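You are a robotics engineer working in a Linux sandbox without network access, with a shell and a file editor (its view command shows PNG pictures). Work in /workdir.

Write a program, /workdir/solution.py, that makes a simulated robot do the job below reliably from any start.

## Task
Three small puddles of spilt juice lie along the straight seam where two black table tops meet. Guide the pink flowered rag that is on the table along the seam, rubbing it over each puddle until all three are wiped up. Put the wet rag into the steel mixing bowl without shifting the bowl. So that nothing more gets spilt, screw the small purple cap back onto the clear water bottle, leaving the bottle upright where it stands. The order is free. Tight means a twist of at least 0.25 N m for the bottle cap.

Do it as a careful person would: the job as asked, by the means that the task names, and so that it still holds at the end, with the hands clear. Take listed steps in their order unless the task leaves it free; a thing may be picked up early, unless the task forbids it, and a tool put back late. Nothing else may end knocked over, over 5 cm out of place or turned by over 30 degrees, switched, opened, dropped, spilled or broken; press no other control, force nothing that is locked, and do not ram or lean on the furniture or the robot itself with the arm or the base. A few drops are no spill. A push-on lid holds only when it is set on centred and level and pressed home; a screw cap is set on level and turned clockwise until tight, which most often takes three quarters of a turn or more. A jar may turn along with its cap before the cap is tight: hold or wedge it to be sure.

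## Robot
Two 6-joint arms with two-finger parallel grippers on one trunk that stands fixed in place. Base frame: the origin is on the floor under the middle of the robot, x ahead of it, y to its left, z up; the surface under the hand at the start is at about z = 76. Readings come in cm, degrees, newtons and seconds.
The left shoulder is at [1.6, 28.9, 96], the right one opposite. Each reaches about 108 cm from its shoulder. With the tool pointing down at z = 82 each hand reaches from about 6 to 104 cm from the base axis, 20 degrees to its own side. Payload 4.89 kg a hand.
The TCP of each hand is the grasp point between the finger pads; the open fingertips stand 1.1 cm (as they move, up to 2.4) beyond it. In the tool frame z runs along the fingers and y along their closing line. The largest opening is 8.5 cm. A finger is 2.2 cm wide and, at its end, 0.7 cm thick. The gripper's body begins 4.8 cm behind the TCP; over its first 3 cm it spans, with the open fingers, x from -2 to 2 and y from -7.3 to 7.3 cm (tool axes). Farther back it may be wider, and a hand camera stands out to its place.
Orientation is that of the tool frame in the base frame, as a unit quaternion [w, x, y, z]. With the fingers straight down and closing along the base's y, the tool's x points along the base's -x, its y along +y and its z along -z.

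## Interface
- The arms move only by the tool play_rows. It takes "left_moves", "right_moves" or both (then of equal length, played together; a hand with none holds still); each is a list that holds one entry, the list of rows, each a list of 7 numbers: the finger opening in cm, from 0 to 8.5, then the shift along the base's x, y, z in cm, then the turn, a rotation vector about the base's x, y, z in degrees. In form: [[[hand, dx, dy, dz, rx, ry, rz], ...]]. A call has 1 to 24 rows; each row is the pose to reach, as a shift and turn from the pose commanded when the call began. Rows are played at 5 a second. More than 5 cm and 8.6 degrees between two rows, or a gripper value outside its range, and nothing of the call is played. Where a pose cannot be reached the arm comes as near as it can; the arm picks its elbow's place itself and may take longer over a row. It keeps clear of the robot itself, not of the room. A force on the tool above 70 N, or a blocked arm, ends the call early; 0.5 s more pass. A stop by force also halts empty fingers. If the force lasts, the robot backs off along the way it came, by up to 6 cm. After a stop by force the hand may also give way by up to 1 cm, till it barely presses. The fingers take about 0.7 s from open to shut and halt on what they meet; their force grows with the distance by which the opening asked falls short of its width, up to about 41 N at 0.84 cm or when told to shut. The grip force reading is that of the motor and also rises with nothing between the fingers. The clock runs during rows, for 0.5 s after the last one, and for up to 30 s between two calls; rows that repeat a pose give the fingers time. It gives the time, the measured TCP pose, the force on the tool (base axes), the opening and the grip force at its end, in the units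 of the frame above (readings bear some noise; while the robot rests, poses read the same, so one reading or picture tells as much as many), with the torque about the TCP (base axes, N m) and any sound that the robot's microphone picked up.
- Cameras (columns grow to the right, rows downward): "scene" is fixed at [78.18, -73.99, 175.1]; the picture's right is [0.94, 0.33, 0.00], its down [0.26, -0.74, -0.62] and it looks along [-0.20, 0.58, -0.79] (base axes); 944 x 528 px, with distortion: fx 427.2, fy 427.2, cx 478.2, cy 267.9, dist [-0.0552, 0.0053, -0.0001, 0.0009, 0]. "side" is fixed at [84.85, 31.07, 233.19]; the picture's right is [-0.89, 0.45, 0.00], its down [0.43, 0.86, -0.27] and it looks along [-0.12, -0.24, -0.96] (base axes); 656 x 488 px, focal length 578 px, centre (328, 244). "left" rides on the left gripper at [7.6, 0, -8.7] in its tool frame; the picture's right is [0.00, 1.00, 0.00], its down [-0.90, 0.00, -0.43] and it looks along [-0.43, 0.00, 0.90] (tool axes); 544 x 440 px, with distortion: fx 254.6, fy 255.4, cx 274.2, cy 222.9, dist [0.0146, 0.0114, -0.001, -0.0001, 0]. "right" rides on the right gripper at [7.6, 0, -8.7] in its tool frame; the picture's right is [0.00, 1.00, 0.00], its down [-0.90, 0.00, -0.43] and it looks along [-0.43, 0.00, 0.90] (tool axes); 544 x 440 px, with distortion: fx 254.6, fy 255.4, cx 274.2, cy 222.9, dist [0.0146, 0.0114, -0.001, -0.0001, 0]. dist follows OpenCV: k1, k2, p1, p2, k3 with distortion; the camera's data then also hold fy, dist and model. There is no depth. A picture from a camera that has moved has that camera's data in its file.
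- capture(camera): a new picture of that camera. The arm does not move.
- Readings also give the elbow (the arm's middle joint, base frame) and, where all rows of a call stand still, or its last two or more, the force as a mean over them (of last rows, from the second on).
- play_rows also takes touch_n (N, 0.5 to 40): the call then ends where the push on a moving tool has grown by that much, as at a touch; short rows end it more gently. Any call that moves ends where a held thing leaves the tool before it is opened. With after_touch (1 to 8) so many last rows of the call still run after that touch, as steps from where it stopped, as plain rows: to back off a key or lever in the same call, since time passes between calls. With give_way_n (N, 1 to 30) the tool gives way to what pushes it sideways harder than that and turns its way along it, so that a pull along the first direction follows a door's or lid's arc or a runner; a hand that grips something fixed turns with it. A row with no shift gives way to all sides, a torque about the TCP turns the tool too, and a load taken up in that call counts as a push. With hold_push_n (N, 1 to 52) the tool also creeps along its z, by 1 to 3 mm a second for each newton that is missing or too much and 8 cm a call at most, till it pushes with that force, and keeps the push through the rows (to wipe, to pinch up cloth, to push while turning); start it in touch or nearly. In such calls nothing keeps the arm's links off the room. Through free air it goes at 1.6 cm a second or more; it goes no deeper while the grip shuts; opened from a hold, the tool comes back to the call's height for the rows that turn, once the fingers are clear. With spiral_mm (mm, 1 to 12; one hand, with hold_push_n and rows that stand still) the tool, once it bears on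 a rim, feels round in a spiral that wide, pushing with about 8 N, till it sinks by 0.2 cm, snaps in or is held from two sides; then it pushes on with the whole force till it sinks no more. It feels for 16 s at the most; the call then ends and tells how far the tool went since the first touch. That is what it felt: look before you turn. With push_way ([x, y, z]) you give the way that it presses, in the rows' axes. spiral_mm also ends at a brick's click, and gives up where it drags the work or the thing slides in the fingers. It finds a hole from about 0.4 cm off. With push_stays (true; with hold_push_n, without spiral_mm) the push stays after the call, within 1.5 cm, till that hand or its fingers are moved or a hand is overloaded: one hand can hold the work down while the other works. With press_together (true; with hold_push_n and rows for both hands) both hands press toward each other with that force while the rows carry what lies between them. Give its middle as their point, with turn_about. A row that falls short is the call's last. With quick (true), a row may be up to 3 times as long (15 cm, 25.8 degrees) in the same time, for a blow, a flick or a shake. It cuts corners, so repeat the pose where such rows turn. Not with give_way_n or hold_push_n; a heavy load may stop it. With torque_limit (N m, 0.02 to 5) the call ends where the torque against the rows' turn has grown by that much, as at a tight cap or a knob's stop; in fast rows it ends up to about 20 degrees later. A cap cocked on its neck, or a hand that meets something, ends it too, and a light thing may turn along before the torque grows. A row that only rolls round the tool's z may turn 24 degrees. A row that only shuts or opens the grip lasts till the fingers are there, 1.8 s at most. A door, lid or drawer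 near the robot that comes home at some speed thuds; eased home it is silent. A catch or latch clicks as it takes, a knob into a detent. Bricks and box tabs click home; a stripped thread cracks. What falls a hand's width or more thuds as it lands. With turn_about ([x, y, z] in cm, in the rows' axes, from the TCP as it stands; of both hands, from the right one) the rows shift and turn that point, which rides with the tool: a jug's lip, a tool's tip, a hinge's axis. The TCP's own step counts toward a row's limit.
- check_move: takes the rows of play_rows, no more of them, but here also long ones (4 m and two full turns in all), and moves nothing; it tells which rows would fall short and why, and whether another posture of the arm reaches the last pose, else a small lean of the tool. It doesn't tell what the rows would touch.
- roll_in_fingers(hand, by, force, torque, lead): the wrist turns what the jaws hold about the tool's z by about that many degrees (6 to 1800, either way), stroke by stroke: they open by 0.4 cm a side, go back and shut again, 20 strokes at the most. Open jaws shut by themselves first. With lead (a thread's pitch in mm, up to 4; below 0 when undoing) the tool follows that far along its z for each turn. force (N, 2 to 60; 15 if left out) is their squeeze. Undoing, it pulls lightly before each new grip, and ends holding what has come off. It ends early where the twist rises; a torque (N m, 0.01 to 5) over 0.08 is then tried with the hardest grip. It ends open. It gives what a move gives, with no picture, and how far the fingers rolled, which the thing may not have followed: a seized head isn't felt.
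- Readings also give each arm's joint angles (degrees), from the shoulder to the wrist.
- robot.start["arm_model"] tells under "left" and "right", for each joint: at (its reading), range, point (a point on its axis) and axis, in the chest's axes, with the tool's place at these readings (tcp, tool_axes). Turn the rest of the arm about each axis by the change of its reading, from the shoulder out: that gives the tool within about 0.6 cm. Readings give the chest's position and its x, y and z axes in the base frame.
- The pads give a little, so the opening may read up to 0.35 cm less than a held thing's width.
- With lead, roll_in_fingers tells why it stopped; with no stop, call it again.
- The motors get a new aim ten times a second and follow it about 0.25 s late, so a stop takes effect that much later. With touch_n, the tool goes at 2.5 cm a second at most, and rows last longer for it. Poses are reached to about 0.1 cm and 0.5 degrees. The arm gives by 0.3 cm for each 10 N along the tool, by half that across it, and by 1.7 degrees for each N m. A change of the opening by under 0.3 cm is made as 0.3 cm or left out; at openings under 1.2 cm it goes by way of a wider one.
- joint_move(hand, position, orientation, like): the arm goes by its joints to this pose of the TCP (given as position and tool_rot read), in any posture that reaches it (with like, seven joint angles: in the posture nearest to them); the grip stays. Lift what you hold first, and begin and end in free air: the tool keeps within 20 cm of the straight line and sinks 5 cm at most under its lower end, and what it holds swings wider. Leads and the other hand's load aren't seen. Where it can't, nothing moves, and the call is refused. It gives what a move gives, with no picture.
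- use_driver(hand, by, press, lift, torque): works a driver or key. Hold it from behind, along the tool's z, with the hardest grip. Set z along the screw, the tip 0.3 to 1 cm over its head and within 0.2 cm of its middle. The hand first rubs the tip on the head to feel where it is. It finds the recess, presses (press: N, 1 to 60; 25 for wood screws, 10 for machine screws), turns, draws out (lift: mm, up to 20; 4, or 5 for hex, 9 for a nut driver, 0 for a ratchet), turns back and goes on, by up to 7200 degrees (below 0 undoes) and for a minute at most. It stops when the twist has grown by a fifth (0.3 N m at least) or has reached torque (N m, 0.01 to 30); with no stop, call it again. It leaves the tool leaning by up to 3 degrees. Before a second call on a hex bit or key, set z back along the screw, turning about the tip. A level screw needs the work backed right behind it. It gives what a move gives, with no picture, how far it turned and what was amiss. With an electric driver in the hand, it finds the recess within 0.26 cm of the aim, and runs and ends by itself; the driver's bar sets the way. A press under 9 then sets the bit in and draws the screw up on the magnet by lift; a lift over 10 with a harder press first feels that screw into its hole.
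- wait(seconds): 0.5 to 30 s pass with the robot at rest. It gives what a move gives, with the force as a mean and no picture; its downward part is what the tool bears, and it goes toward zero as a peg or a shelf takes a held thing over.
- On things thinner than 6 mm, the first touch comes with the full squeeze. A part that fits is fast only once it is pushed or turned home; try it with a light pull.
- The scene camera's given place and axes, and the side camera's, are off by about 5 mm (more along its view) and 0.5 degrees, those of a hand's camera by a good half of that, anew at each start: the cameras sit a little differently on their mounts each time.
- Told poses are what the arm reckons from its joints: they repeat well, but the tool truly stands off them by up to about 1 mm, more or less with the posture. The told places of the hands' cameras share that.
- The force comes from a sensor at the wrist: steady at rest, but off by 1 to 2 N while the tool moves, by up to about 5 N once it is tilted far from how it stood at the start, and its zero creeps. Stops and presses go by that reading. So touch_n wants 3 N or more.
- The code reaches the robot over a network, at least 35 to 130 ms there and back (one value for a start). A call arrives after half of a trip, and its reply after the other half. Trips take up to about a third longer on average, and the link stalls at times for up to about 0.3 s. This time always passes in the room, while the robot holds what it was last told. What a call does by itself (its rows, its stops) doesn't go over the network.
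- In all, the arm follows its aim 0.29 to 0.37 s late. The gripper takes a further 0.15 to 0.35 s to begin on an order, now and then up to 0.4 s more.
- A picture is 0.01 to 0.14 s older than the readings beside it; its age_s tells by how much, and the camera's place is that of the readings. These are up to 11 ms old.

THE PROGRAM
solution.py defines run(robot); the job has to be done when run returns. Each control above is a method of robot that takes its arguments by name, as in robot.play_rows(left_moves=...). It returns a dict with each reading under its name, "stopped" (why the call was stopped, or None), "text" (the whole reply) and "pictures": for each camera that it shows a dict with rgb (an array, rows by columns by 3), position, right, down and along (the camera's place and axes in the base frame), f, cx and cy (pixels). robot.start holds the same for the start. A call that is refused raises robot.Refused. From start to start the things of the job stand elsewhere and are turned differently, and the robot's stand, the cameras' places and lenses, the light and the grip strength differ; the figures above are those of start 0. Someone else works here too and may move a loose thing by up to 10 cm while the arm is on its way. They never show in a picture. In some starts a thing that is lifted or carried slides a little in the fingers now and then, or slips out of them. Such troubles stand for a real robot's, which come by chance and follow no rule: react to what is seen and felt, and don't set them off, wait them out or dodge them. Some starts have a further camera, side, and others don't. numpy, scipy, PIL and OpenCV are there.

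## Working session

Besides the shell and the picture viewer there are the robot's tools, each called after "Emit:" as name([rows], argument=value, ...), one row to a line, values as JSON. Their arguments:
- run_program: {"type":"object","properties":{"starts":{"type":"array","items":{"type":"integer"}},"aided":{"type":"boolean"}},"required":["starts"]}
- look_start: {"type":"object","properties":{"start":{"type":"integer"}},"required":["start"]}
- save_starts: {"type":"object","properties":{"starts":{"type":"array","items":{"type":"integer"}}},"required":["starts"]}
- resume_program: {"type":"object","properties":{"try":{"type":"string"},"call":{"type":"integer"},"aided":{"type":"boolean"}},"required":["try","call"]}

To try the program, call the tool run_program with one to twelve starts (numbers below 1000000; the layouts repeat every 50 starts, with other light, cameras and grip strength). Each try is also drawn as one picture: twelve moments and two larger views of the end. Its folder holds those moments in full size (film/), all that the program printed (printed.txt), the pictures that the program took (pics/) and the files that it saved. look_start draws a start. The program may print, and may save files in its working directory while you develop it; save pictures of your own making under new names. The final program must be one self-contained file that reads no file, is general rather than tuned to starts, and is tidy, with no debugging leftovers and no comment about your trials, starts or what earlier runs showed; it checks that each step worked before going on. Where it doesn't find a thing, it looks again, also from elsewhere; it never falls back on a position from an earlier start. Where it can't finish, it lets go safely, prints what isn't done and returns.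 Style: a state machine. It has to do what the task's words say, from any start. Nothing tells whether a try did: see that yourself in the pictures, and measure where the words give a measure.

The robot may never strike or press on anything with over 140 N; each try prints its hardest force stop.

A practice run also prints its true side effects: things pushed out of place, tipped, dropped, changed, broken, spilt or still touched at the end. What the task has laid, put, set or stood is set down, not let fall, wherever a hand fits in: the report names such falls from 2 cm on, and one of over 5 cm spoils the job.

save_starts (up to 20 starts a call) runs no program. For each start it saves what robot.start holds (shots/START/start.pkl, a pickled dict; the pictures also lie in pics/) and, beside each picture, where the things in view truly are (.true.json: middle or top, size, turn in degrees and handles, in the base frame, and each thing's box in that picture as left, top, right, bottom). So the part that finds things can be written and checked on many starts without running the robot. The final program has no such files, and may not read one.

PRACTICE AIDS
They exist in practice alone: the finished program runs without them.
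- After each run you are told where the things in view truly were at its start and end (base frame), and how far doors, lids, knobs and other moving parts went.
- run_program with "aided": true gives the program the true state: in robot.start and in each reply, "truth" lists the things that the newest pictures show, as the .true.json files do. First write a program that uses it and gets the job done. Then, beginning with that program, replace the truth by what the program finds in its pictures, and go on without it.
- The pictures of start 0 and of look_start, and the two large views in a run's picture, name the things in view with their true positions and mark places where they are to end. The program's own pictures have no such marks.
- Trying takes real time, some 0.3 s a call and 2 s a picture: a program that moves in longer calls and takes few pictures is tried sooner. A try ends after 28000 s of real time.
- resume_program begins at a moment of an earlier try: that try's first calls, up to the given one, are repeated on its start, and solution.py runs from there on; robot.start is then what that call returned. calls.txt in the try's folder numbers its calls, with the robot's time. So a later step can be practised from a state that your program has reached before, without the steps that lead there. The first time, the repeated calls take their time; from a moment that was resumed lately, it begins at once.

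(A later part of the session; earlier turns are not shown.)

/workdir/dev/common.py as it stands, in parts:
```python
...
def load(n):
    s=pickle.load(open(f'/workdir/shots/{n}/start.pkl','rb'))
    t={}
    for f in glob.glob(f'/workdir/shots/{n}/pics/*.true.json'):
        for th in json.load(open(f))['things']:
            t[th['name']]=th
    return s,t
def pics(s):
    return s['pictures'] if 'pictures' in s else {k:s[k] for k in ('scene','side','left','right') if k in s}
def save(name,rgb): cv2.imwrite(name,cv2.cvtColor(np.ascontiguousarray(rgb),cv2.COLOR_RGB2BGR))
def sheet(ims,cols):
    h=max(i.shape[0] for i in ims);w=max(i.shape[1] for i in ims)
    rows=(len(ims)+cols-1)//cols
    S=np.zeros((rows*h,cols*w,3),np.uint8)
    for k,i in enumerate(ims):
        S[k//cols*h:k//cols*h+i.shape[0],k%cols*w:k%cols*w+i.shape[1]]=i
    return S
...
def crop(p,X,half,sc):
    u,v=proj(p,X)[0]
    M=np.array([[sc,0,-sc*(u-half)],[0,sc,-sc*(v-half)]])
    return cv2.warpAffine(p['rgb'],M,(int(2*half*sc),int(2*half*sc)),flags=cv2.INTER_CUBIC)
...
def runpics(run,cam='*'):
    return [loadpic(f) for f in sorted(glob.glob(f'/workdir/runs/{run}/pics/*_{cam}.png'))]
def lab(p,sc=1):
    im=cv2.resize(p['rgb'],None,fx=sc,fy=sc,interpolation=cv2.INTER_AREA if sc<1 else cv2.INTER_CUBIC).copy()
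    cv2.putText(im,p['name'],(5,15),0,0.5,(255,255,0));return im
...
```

View /workdir/dev/a.png

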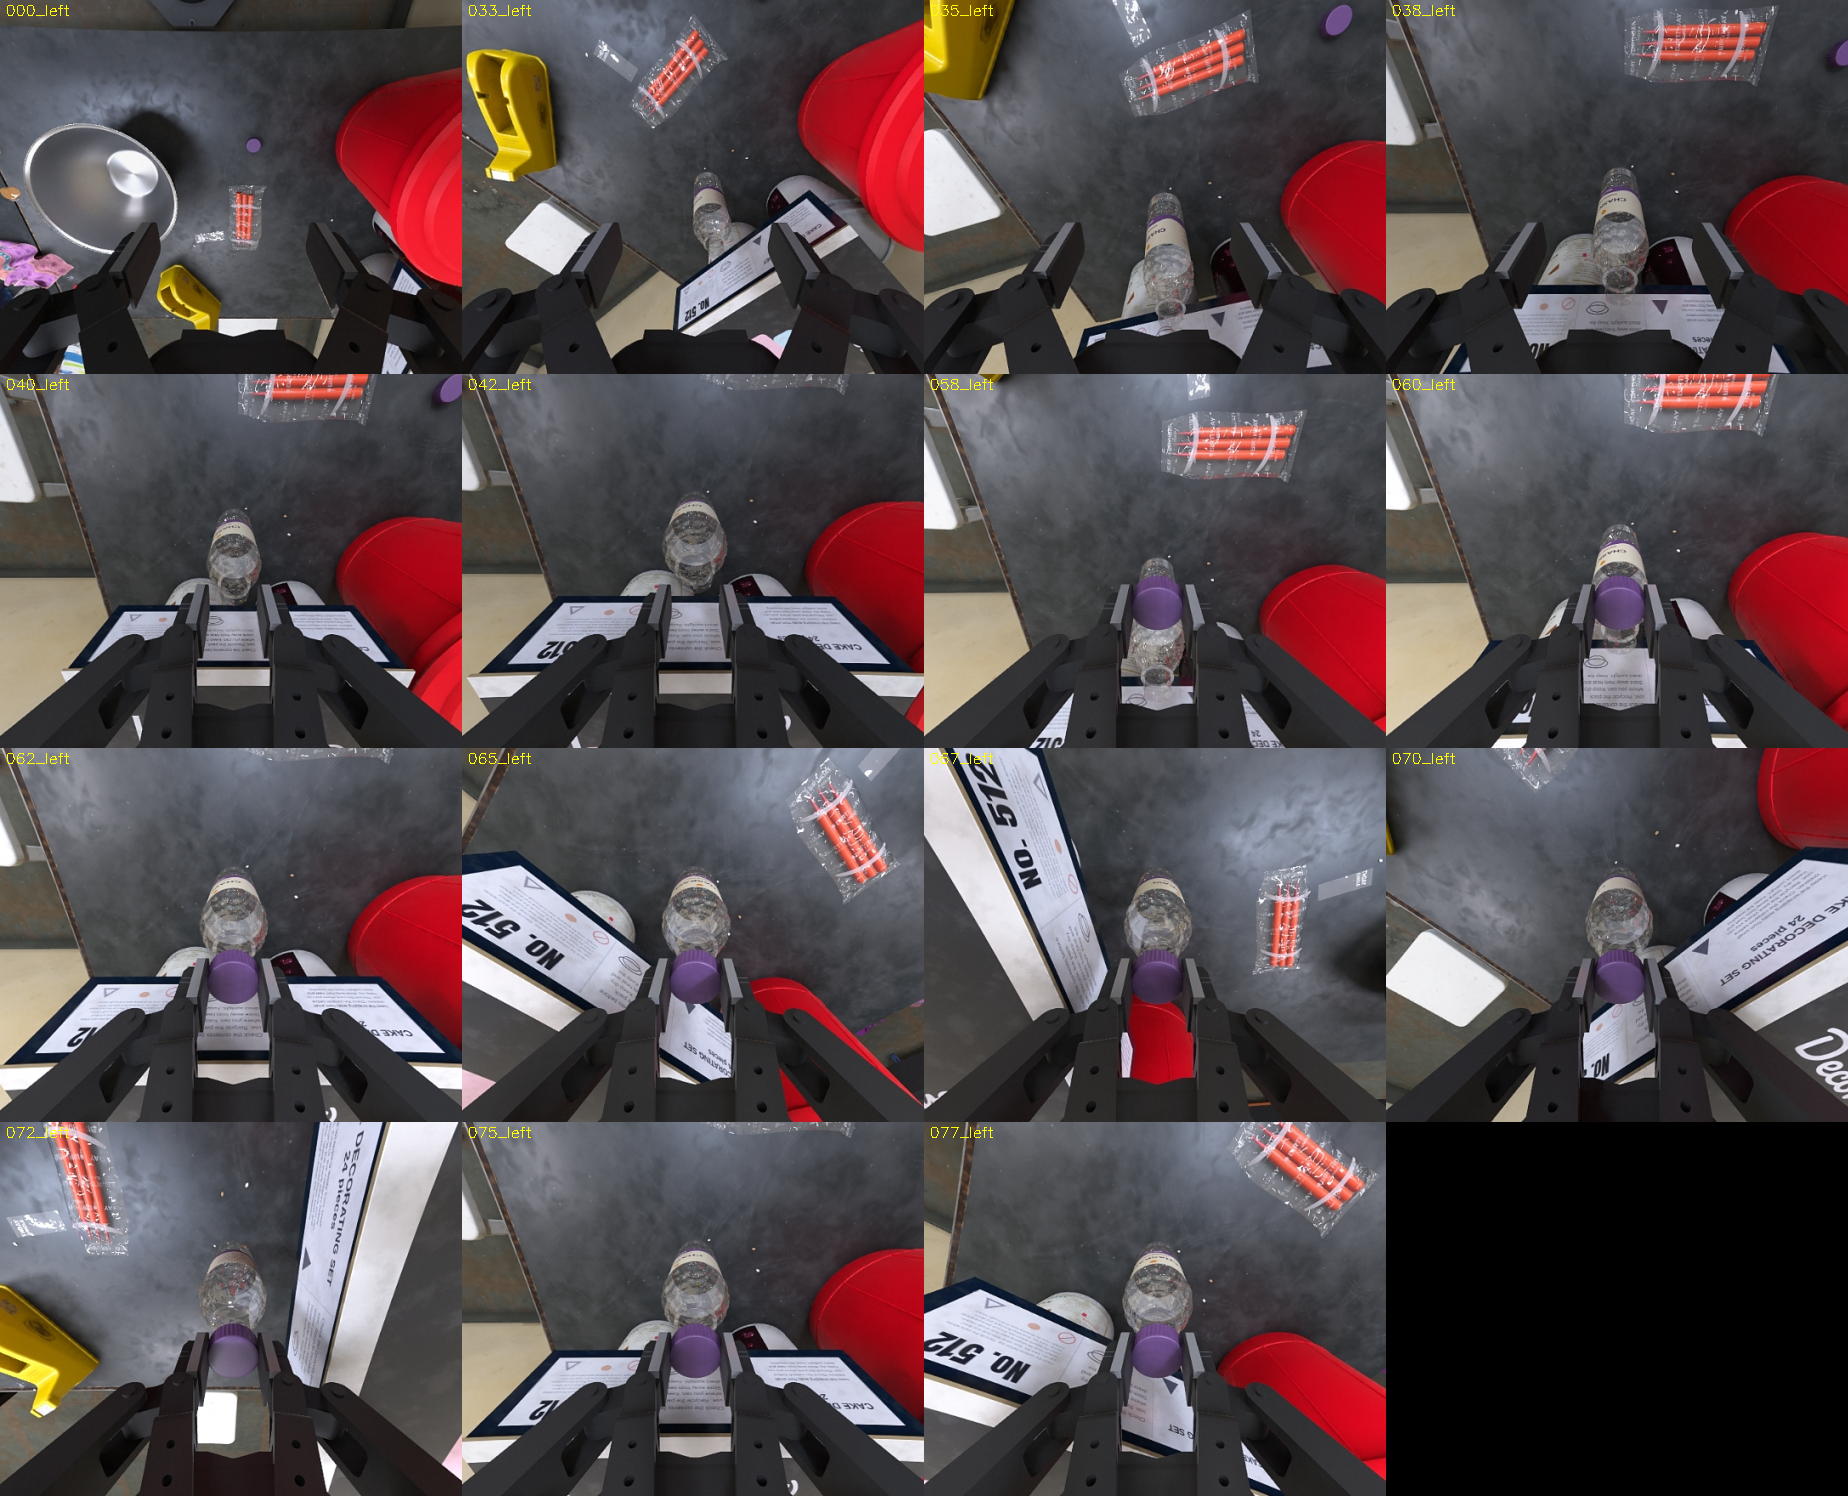

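```bash
cd /workdir/dev; cat > v3.py <<'E'
from common import *
P=runpics('005_start1','left')[3:]+[p for p in runpics('006_start1','left') if 55<int(p['name'][:3])<79]
ims=[]
for p in P[:12]:
    c=crop(p,[87.2,41.07,92],56,4)
    ims.append(c)
save('a.png',sheet(ims,4))
print([load(n)[1]['water bottle']['yaw'] for n in range(50)])
E
python3 v3.py; for r in 008 009; do grep -n "top turn\|TRUTH" ../runs/${r}_start1/printed.txt | tail -24 | cut -c1-200; done; tail -5 ../runs/008_start1/calls.txt
```

```text
[38.0, 38.0, 38.0, 38.0, 38.0, 38.0, 38.0, 38.0, 38.0, 38.0, 38.0, 38.0, 38.0, 38.0, 38.0, 38.0, 38.0, 38.0, 38.0, 38.0, 38.0, 38.0, 38.0, 38.0, 38.0, 38.0, 38.0, 38.0, 38.0, 38.0, 38.0, 38.0, 38.0, 38.0, 38.0, 38.0, 38.0, 38.0, 38.0, 38.0, 38.0, 38.0, 38.0, 38.0, 38.0, 38.0, 38.0, 38.0, 38.0, 38.0]
22:   TRUTH [('water bottle', [87.3, 40.9, 87.8], 31.0, 0), ('bottle cap', [87.3, 40.9, 99.2], -119.0, 1)]
34:   TRUTH [('water bottle', [87.4, 41.0, 87.8], 22.0, 0), ('bottle cap', [87.4, 41.0, 99.1], -148.0, 0)]
43:   TRUTH [('water bottle', [87.2, 41.0, 89.3], 21.0, 0), ('bottle cap', [87.2, 41.0, 100.7], -149.0, 0)]
51:top turn t 187.4 left [ 87.29  41.1  102.21] rv [ -0.4  -0.5 114.2] F [-1.1, -0.3, 29.9] T [0.04, 0.02, 0.22] w 1.55 g 1.5 stop None []
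52:top turn t 188.7 left [ 87.3   41.06 102.2 ] rv [ -0.4  -0.7 108.4] F [-0.9, -0.2, 31.3] T [0.04, -0.02, 0.23] w 1.55 g 2.4 stop None []
53:top turn t 190.0 left [ 87.28  41.05 102.21] rv [ -0.4  -0.7 102.3] F [0.2, -0.5, 29.5] T [0.02, 0.04, 0.23] w 1.55 g 2.8 stop None []
54:top turn t 191.3 left [ 87.29  41.06 102.21] rv [-0.3 -0.5 96.3] F [0.1, -0.2, 29.4] T [-0.04, 0.1, 0.21] w 1.55 g 1.9 stop None []
55:top turn t 192.6 left [ 87.3   41.08 102.21] rv [-0.3 -0.4 90.6] F [-0.5, 0.1, 29.8] T [-0.03, 0.04, 0.22] w 1.55 g 2.0 stop None []
56:top turn t 193.9 left [ 87.27  41.1  102.21] rv [-0.4 -0.5 84.3] F [-0.2, -0.7, 29.4] T [0.01, -0.03, 0.23] w 1.55 g 1.6 stop None []
57:   TRUTH [('water bottle', [87.3, 41.0, 87.8], -12.0, 0), ('bottle cap', [87.3, 41.0, 99.1], 176.0, 0)]
64:top turn t 207.7 left [ 87.19  41.03 102.2 ] rv [ -0.7  -1.  114.3] F [-1.3, -0.2, 40.2] T [0.02, 0.21, 0.29] w 1.37 g 5.4 stop None []
65:top turn t 209.0 left [ 87.22  41.04 102.2 ] rv [ -0.7  -1.1 108.5] F [-0.8, 0.3, 40.1] T [-0.04, 0.13, 0.29] w 1.37 g 5.2 stop None []
66:top turn t 210.3 left [ 87.26  41.04 102.2 ] rv [ -0.7  -1.2 102.7] F [-0.4, 0.3, 40.4] T [-0.07, 0.09, 0.27] w 1.33 g 4.1 stop None []
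67:top turn t 211.6 left [ 87.26  41.03 102.2 ] rv [-0.5 -1.2 96.6] F [0.1, -0.2, 40.8] T [-0.06, 0.11, 0.3] w 1.33 g 4.5 stop None []
68:top turn t 212.9 left [ 87.25  41.   102.2 ] rv [-0.6 -1.  90.6] F [-0.1, 0.0, 40.1] T [-0.11, 0.09, 0.29] w 1.33 g 3.9 stop None []
69:top turn t 214.3 left [ 87.21  40.98 102.2 ] rv [-0.6 -1.1 84.5] F [0.8, -0.6, 40.1] T [-0.06, 0.15, 0.31] w 1.33 g 3.7 stop None []
70:   TRUTH [('water bottle', [87.4, 40.9, 87.8], -43.0, 0), ('bottle cap', [87.4, 40.9, 99.1], 141.0, 1)]
77:top turn t 229.9 left [ 87.21  40.99 102.16] rv [ -1.5  -1.4 114.2] F [-3.2, -0.5, 54.1] T [0.12, 0.18, 0.15] w 1.29 g 4.6 stop None []
78:top turn t 231.2 left [ 87.2   41.06 102.17] rv [ -1.2  -1.5 108.6] F [-2.5, 1.4, 51.8] T [0.09, 0.05, 0.2] w 1.29 g 4.5 stop None []
79:top turn t 232.7 left [ 87.2   41.1  102.16] rv [ -1.3  -1.8 102.5] F [-0.2, 1.9, 51.0] T [0.21, -0.14, 0.17] w 1.26 g 3.4 stop None []
80:top turn t 234.0 left [ 87.27  41.13 102.17] rv [-1.4 -1.8 96.6] F [1.2, 2.8, 51.1] T [0.11, -0.2, 0.27] w 1.26 g 3.6 stop None []
81:top turn t 235.3 left [ 87.35  41.11 102.16] rv [-1.4 -1.8 90.6] F [1.8, 2.7, 52.3] T [0.01, -0.23, 0.3] w 1.26 g 3.5 stop None []
82:top turn t 236.6 left [ 87.39  41.07 102.16] rv [-1.3 -1.9 84.6] F [2.3, 1.9, 53.0] T [-0.08, -0.21, 0.31] w 1.26 g 3.6 stop None []
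83:   TRUTH [('water bottle', [88.0, 40.9, 87.8], -75.0, 0), ('bottle cap', [88.0, 40.8, 99.1], 107.0, 0)]
6:   TRUTH [('water bottle', [87.2, 41.0, 87.8], 38.0, 0), ('bottle cap', [87.3, 41.1, 100.2], 120.0, 0)]
7:   TRUTH [('water bottle', [87.2, 41.1, 87.8], 38.0, 0), ('bottle cap', [87.3, 41.1, 101.7], 120.0, 0)]
13:   TRUTH [('water bottle', [87.2, 41.0, 87.8], 38.0, 0), ('bottle cap', [87.2, 41.2, 100.2], 120.0, 0)]
14:   TRUTH [('water bottle', [87.2, 41.1, 87.8], 38.0, 0), ('bottle cap', [87.2, 41.2, 101.7], 120.0, 0)]
20:   TRUTH [('water bottle', [87.2, 41.1, 87.8], 38.0, 0), ('bottle cap', [87.0, 41.1, 100.2], 120.0, 0)]
21:   TRUTH [('water bottle', [87.2, 41.1, 87.8], 38.0, 0), ('bottle cap', [87.0, 41.1, 101.8], 120.0, 0)]
27:   TRUTH [('water bottle', [87.2, 41.1, 87.8], 38.0, 0), ('bottle cap', [87.2, 40.9, 100.2], 120.0, 0)]
28:   TRUTH [('water bottle', [87.2, 41.1, 87.8], 38.0, 0), ('bottle cap', [87.2, 40.9, 101.8], 120.0, 0)]
34:   TRUTH [('water bottle', [87.2, 41.0, 87.8], 38.0, 0), ('bottle cap', [87.4, 41.1, 100.2], 120.0, 0)]
35:   TRUTH [('water bottle', [87.2, 41.1, 87.8], 38.0, 0), ('bottle cap', [87.5, 41.1, 101.8], 120.0, 0)]
41:   TRUTH [('water bottle', [87.2, 41.1, 87.8], 38.0, 0), ('bottle cap', [87.2, 40.8, 100.2], 120.0, 0)]
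42:   TRUTH [('water bottle', [87.2, 41.1, 87.8], 38.0, 0), ('bottle cap', [87.2, 40.8, 101.7], 120.0, 0)]
48:   TRUTH [('water bottle', [87.2, 41.1, 87.8], 38.0, 0), ('bottle cap', [86.7, 41.2, 100.2], 120.0, 1)]
49:   TRUTH [('water bottle', [87.2, 41.1, 87.8], 38.0, 0), ('bottle cap', [86.7, 41.2, 101.7], 120.0, 0)]
55:   TRUTH [('water bottle', [87.2, 41.1, 87.8], 38.0, 0), ('bottle cap', [87.9, 41.1, 100.2], 120.0, 0)]
56:   TRUTH [('water bottle', [87.2, 41.1, 87.8], 38.0, 0), ('bottle cap', [87.9, 41.1, 101.8], 120.0, 0)]
169 234.0 s play_rows
170 235.3 s play_rows
171 236.6 s play_rows
172 236.7 s capture
173 238.7 s play_rows
```

View /workdir/dev/a.png

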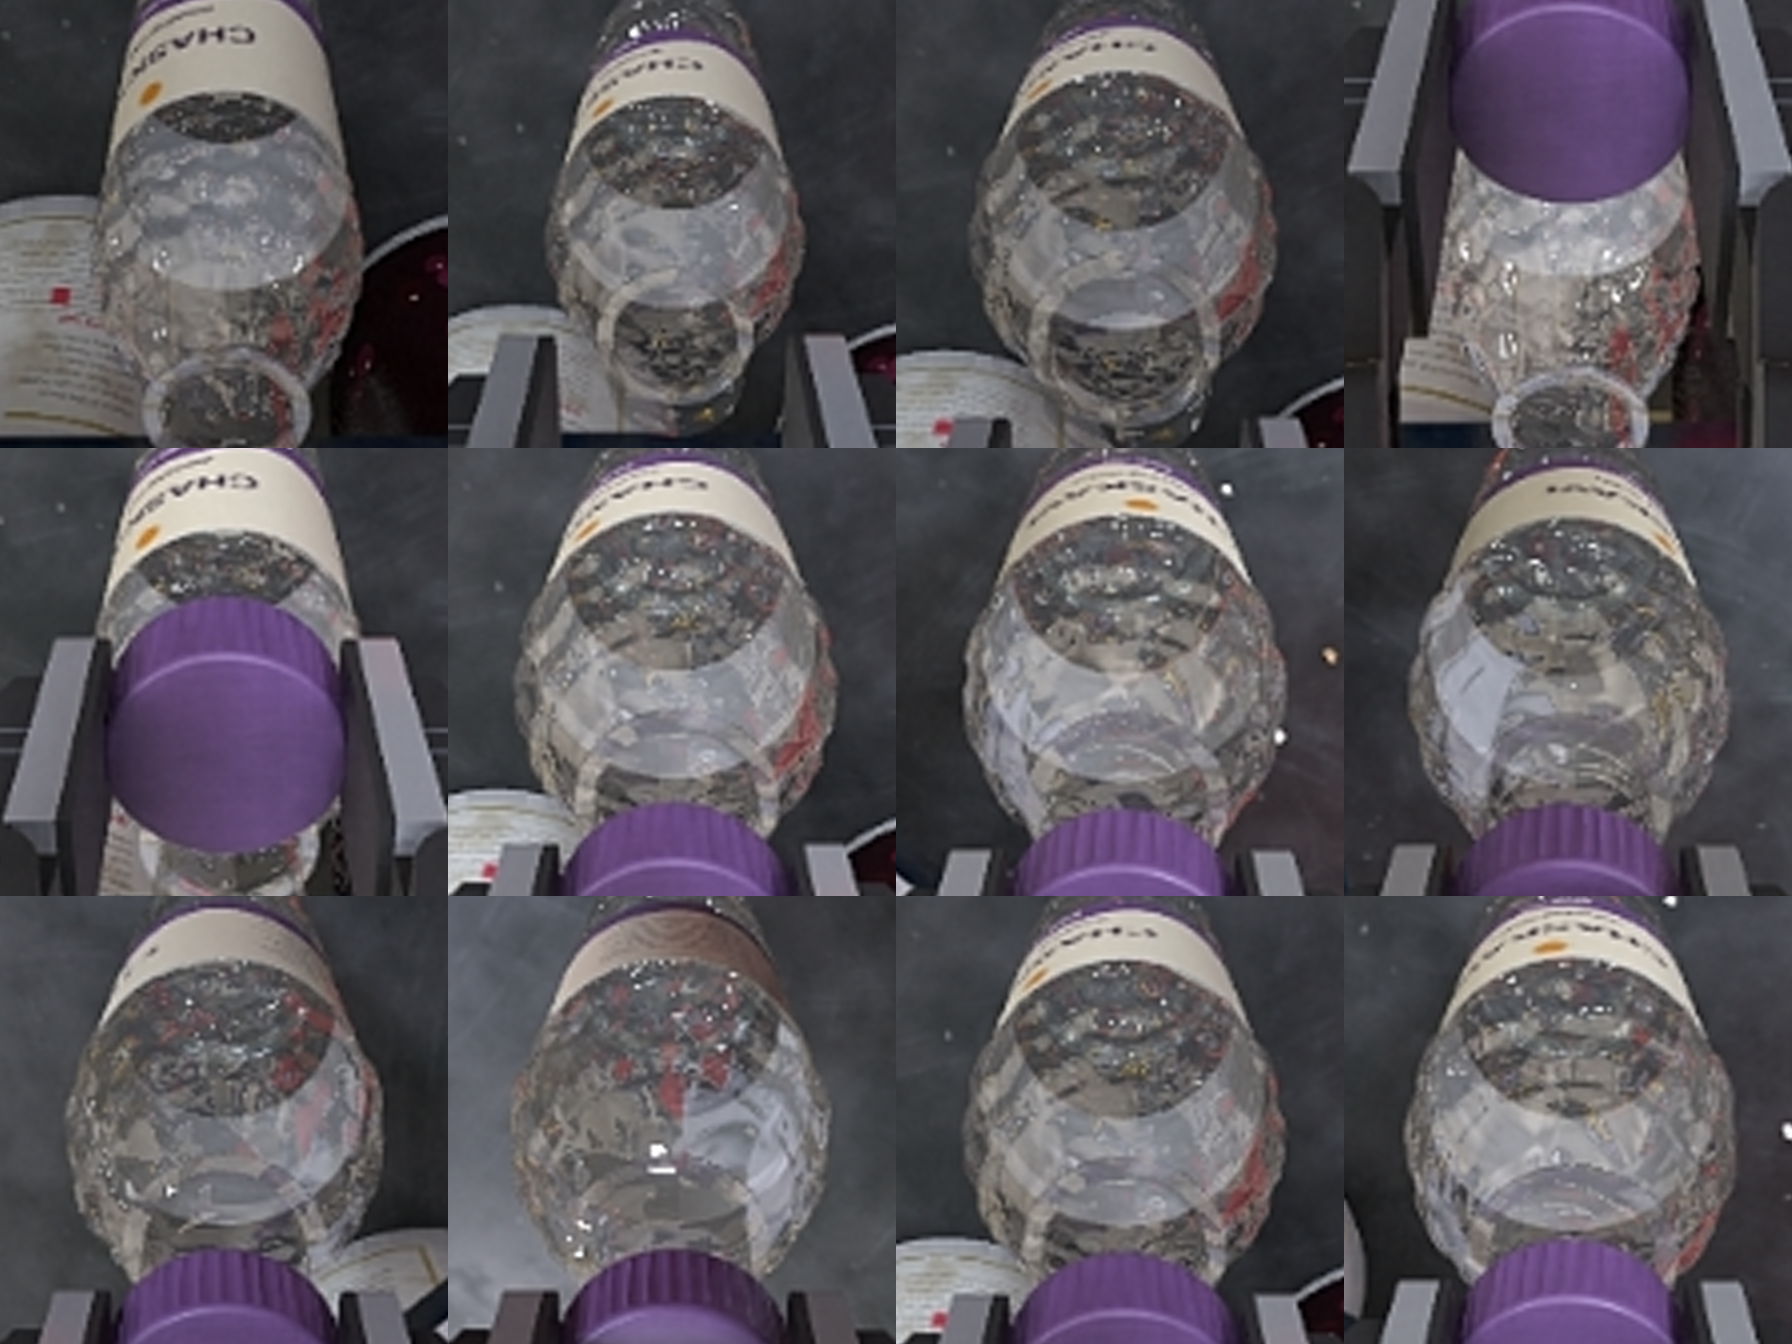

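```bash
cd /workdir/dev; cat > v3.py <<'E'
from common import *
P=runpics('005_start1','right')+runpics('010_start1','right')
print([(p['name'],np.round(p['position'],1).tolist()) for p in P])
save('a.png',sheet([lab(p,.68) for p in P[:20]],5))
ms=set()
for n in range(50):
    s,t=load(n)
    for c,p in pics(s).items():
        ms.add((c,p.get('model'),p['rgb'].shape))
    assert t['water bottle']['foot_top_z']==[76.0,99.5],n
print(sorted(ms,key=str)[:60],len(ms))
print([ (round(pics(load(n)[0])['left']['f']),round(pics(load(n)[0])['scene']['f'])) for n in range(50)])
E
python3 v3.py; grep "OFFSET\|^grip\|stop the" ../runs/009_start1/printed.txt | cut -c1-170
```

```text
[('000_right', [42.8, -24.5, 124.9]), ('002_right', [80.3, -42.0, 108.7]), ('004_right', [83.6, -42.1, 92.6]), ('010_right', [83.5, -42.1, 87.1]), ('012_right', [80.2, -42.1, 108.2]), ('018_right', [68.4, -35.5, 87.3]), ('022_right', [35.3, -35.6, 87.3]), ('026_right', [68.2, -35.5, 87.2]), ('029_right', [64.3, -35.6, 114.6]), ('033_right', [60.0, -34.7, 116.7]), ('036_right', [60.0, -34.7, 116.7]), ('049_right', [60.0, -34.6, 116.7]), ('062_right', [59.9, -34.6, 116.7]), ('075_right', [60.0, -34.6, 116.7]), ('088_right', [59.8, -34.6, 116.7]), ('090_right', [63.8, -13.0, 118.7]), ('093_right', [63.8, -13.1, 92.7]), ('096_right', [63.8, -13.1, 92.7]), ('098_right', [63.8, -13.1, 113.6]), ('101_right', [59.9, -34.8, 116.6])]
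[('left', 'radial', (440, 544, 3)), ('right', 'radial', (440, 544, 3)), ('scene', 'radial', (528, 944, 3)), ('side', None, (488, 656, 3))] 4
[(255, 427), (255, 505), (255, 432), (255, 676), (255, 676), (255, 604), (255, 432), (255, 449), (255, 495), (255, 576), (255, 432), (255, 468), (255, 559), (255, 429), (255, 562), (255, 591), (255, 428), (255, 440), (255, 554), (255, 468), (255, 436), (255, 552), (255, 440), (255, 567), (255, 442), (255, 540), (255, 528), (255, 522), (255, 427), (255, 464), (255, 438), (255, 515), (255, 485), (255, 427), (255, 630), (255, 511), (255, 488), (255, 603), (255, 596), (255, 461), (255, 578), (255, 508), (255, 513), (255, 480), (255, 550), (255, 433), (255, 464), (255, 442), (255, 602), (255, 677)]
OFFSET (0.1, 0)
grip t 81.2 left [ 87.3   41.11 101.93] rv [-1.000e-01  0.000e+00  1.204e+02] F [0.2, 0.2, 5.1] T [-0.05, 0.06, 0.01] w 3.03 g 29.8 stop None []
OFFSET (0, 0.15)
grip t 89.7 left [ 87.24  41.21 101.96] rv [ -0.3   0.  119.7] F [-0.1, 0.0, 5.9] T [-0.04, 0.02, 0.01] w 3.03 g 29.8 stop None []
OFFSET (-0.2, 0)
grip t 98.1 left [ 87.03  41.05 101.93] rv [-4.000e-01 -1.000e-01  1.199e+02] F [-0.1, 0.1, 6.1] T [-0.03, -0.06, 0.01] w 3.03 g 29.7 stop None []
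OFFSET (0, -0.25)
grip t 106.4 left [ 87.22  40.86 101.97] rv [ 0.000e+00 -1.000e-01  1.198e+02] F [-0.1, 0.3, 4.8] T [0.0, -0.01, 0.01] w 3.03 g 30.0 stop None []
OFFSET (0.3, 0)
grip t 114.8 left [ 87.45  41.11 101.97] rv [  0.    0.  120.3] F [-0.3, 0.0, 4.9] T [0.02, -0.02, 0.01] w 3.03 g 29.8 stop None []
OFFSET (0, -0.4)
grip t 123.5 left [ 87.2   40.73 101.96] rv [ 0.000e+00 -1.000e-01  1.198e+02] F [0.1, 0.0, 4.8] T [0.04, 0.02, 0.01] w 3.03 g 30.1 stop None []
OFFSET (-0.5, 0)
grip t 131.9 left [ 86.64  41.13 101.95] rv [-1.000e-01 -4.000e-01  1.204e+02] F [-0.1, -0.6, 4.6] T [0.0, -0.03, 0.02] w 3.03 g 30.0 stop None []
OFFSET (0.7, 0)
grip t 140.3 left [ 87.89  41.08 101.95] rv [  0.    0.  119.9] F [0.2, -0.4, 6.5] T [0.08, 0.07, 0.02] w 3.03 g 29.7 stop None []
```

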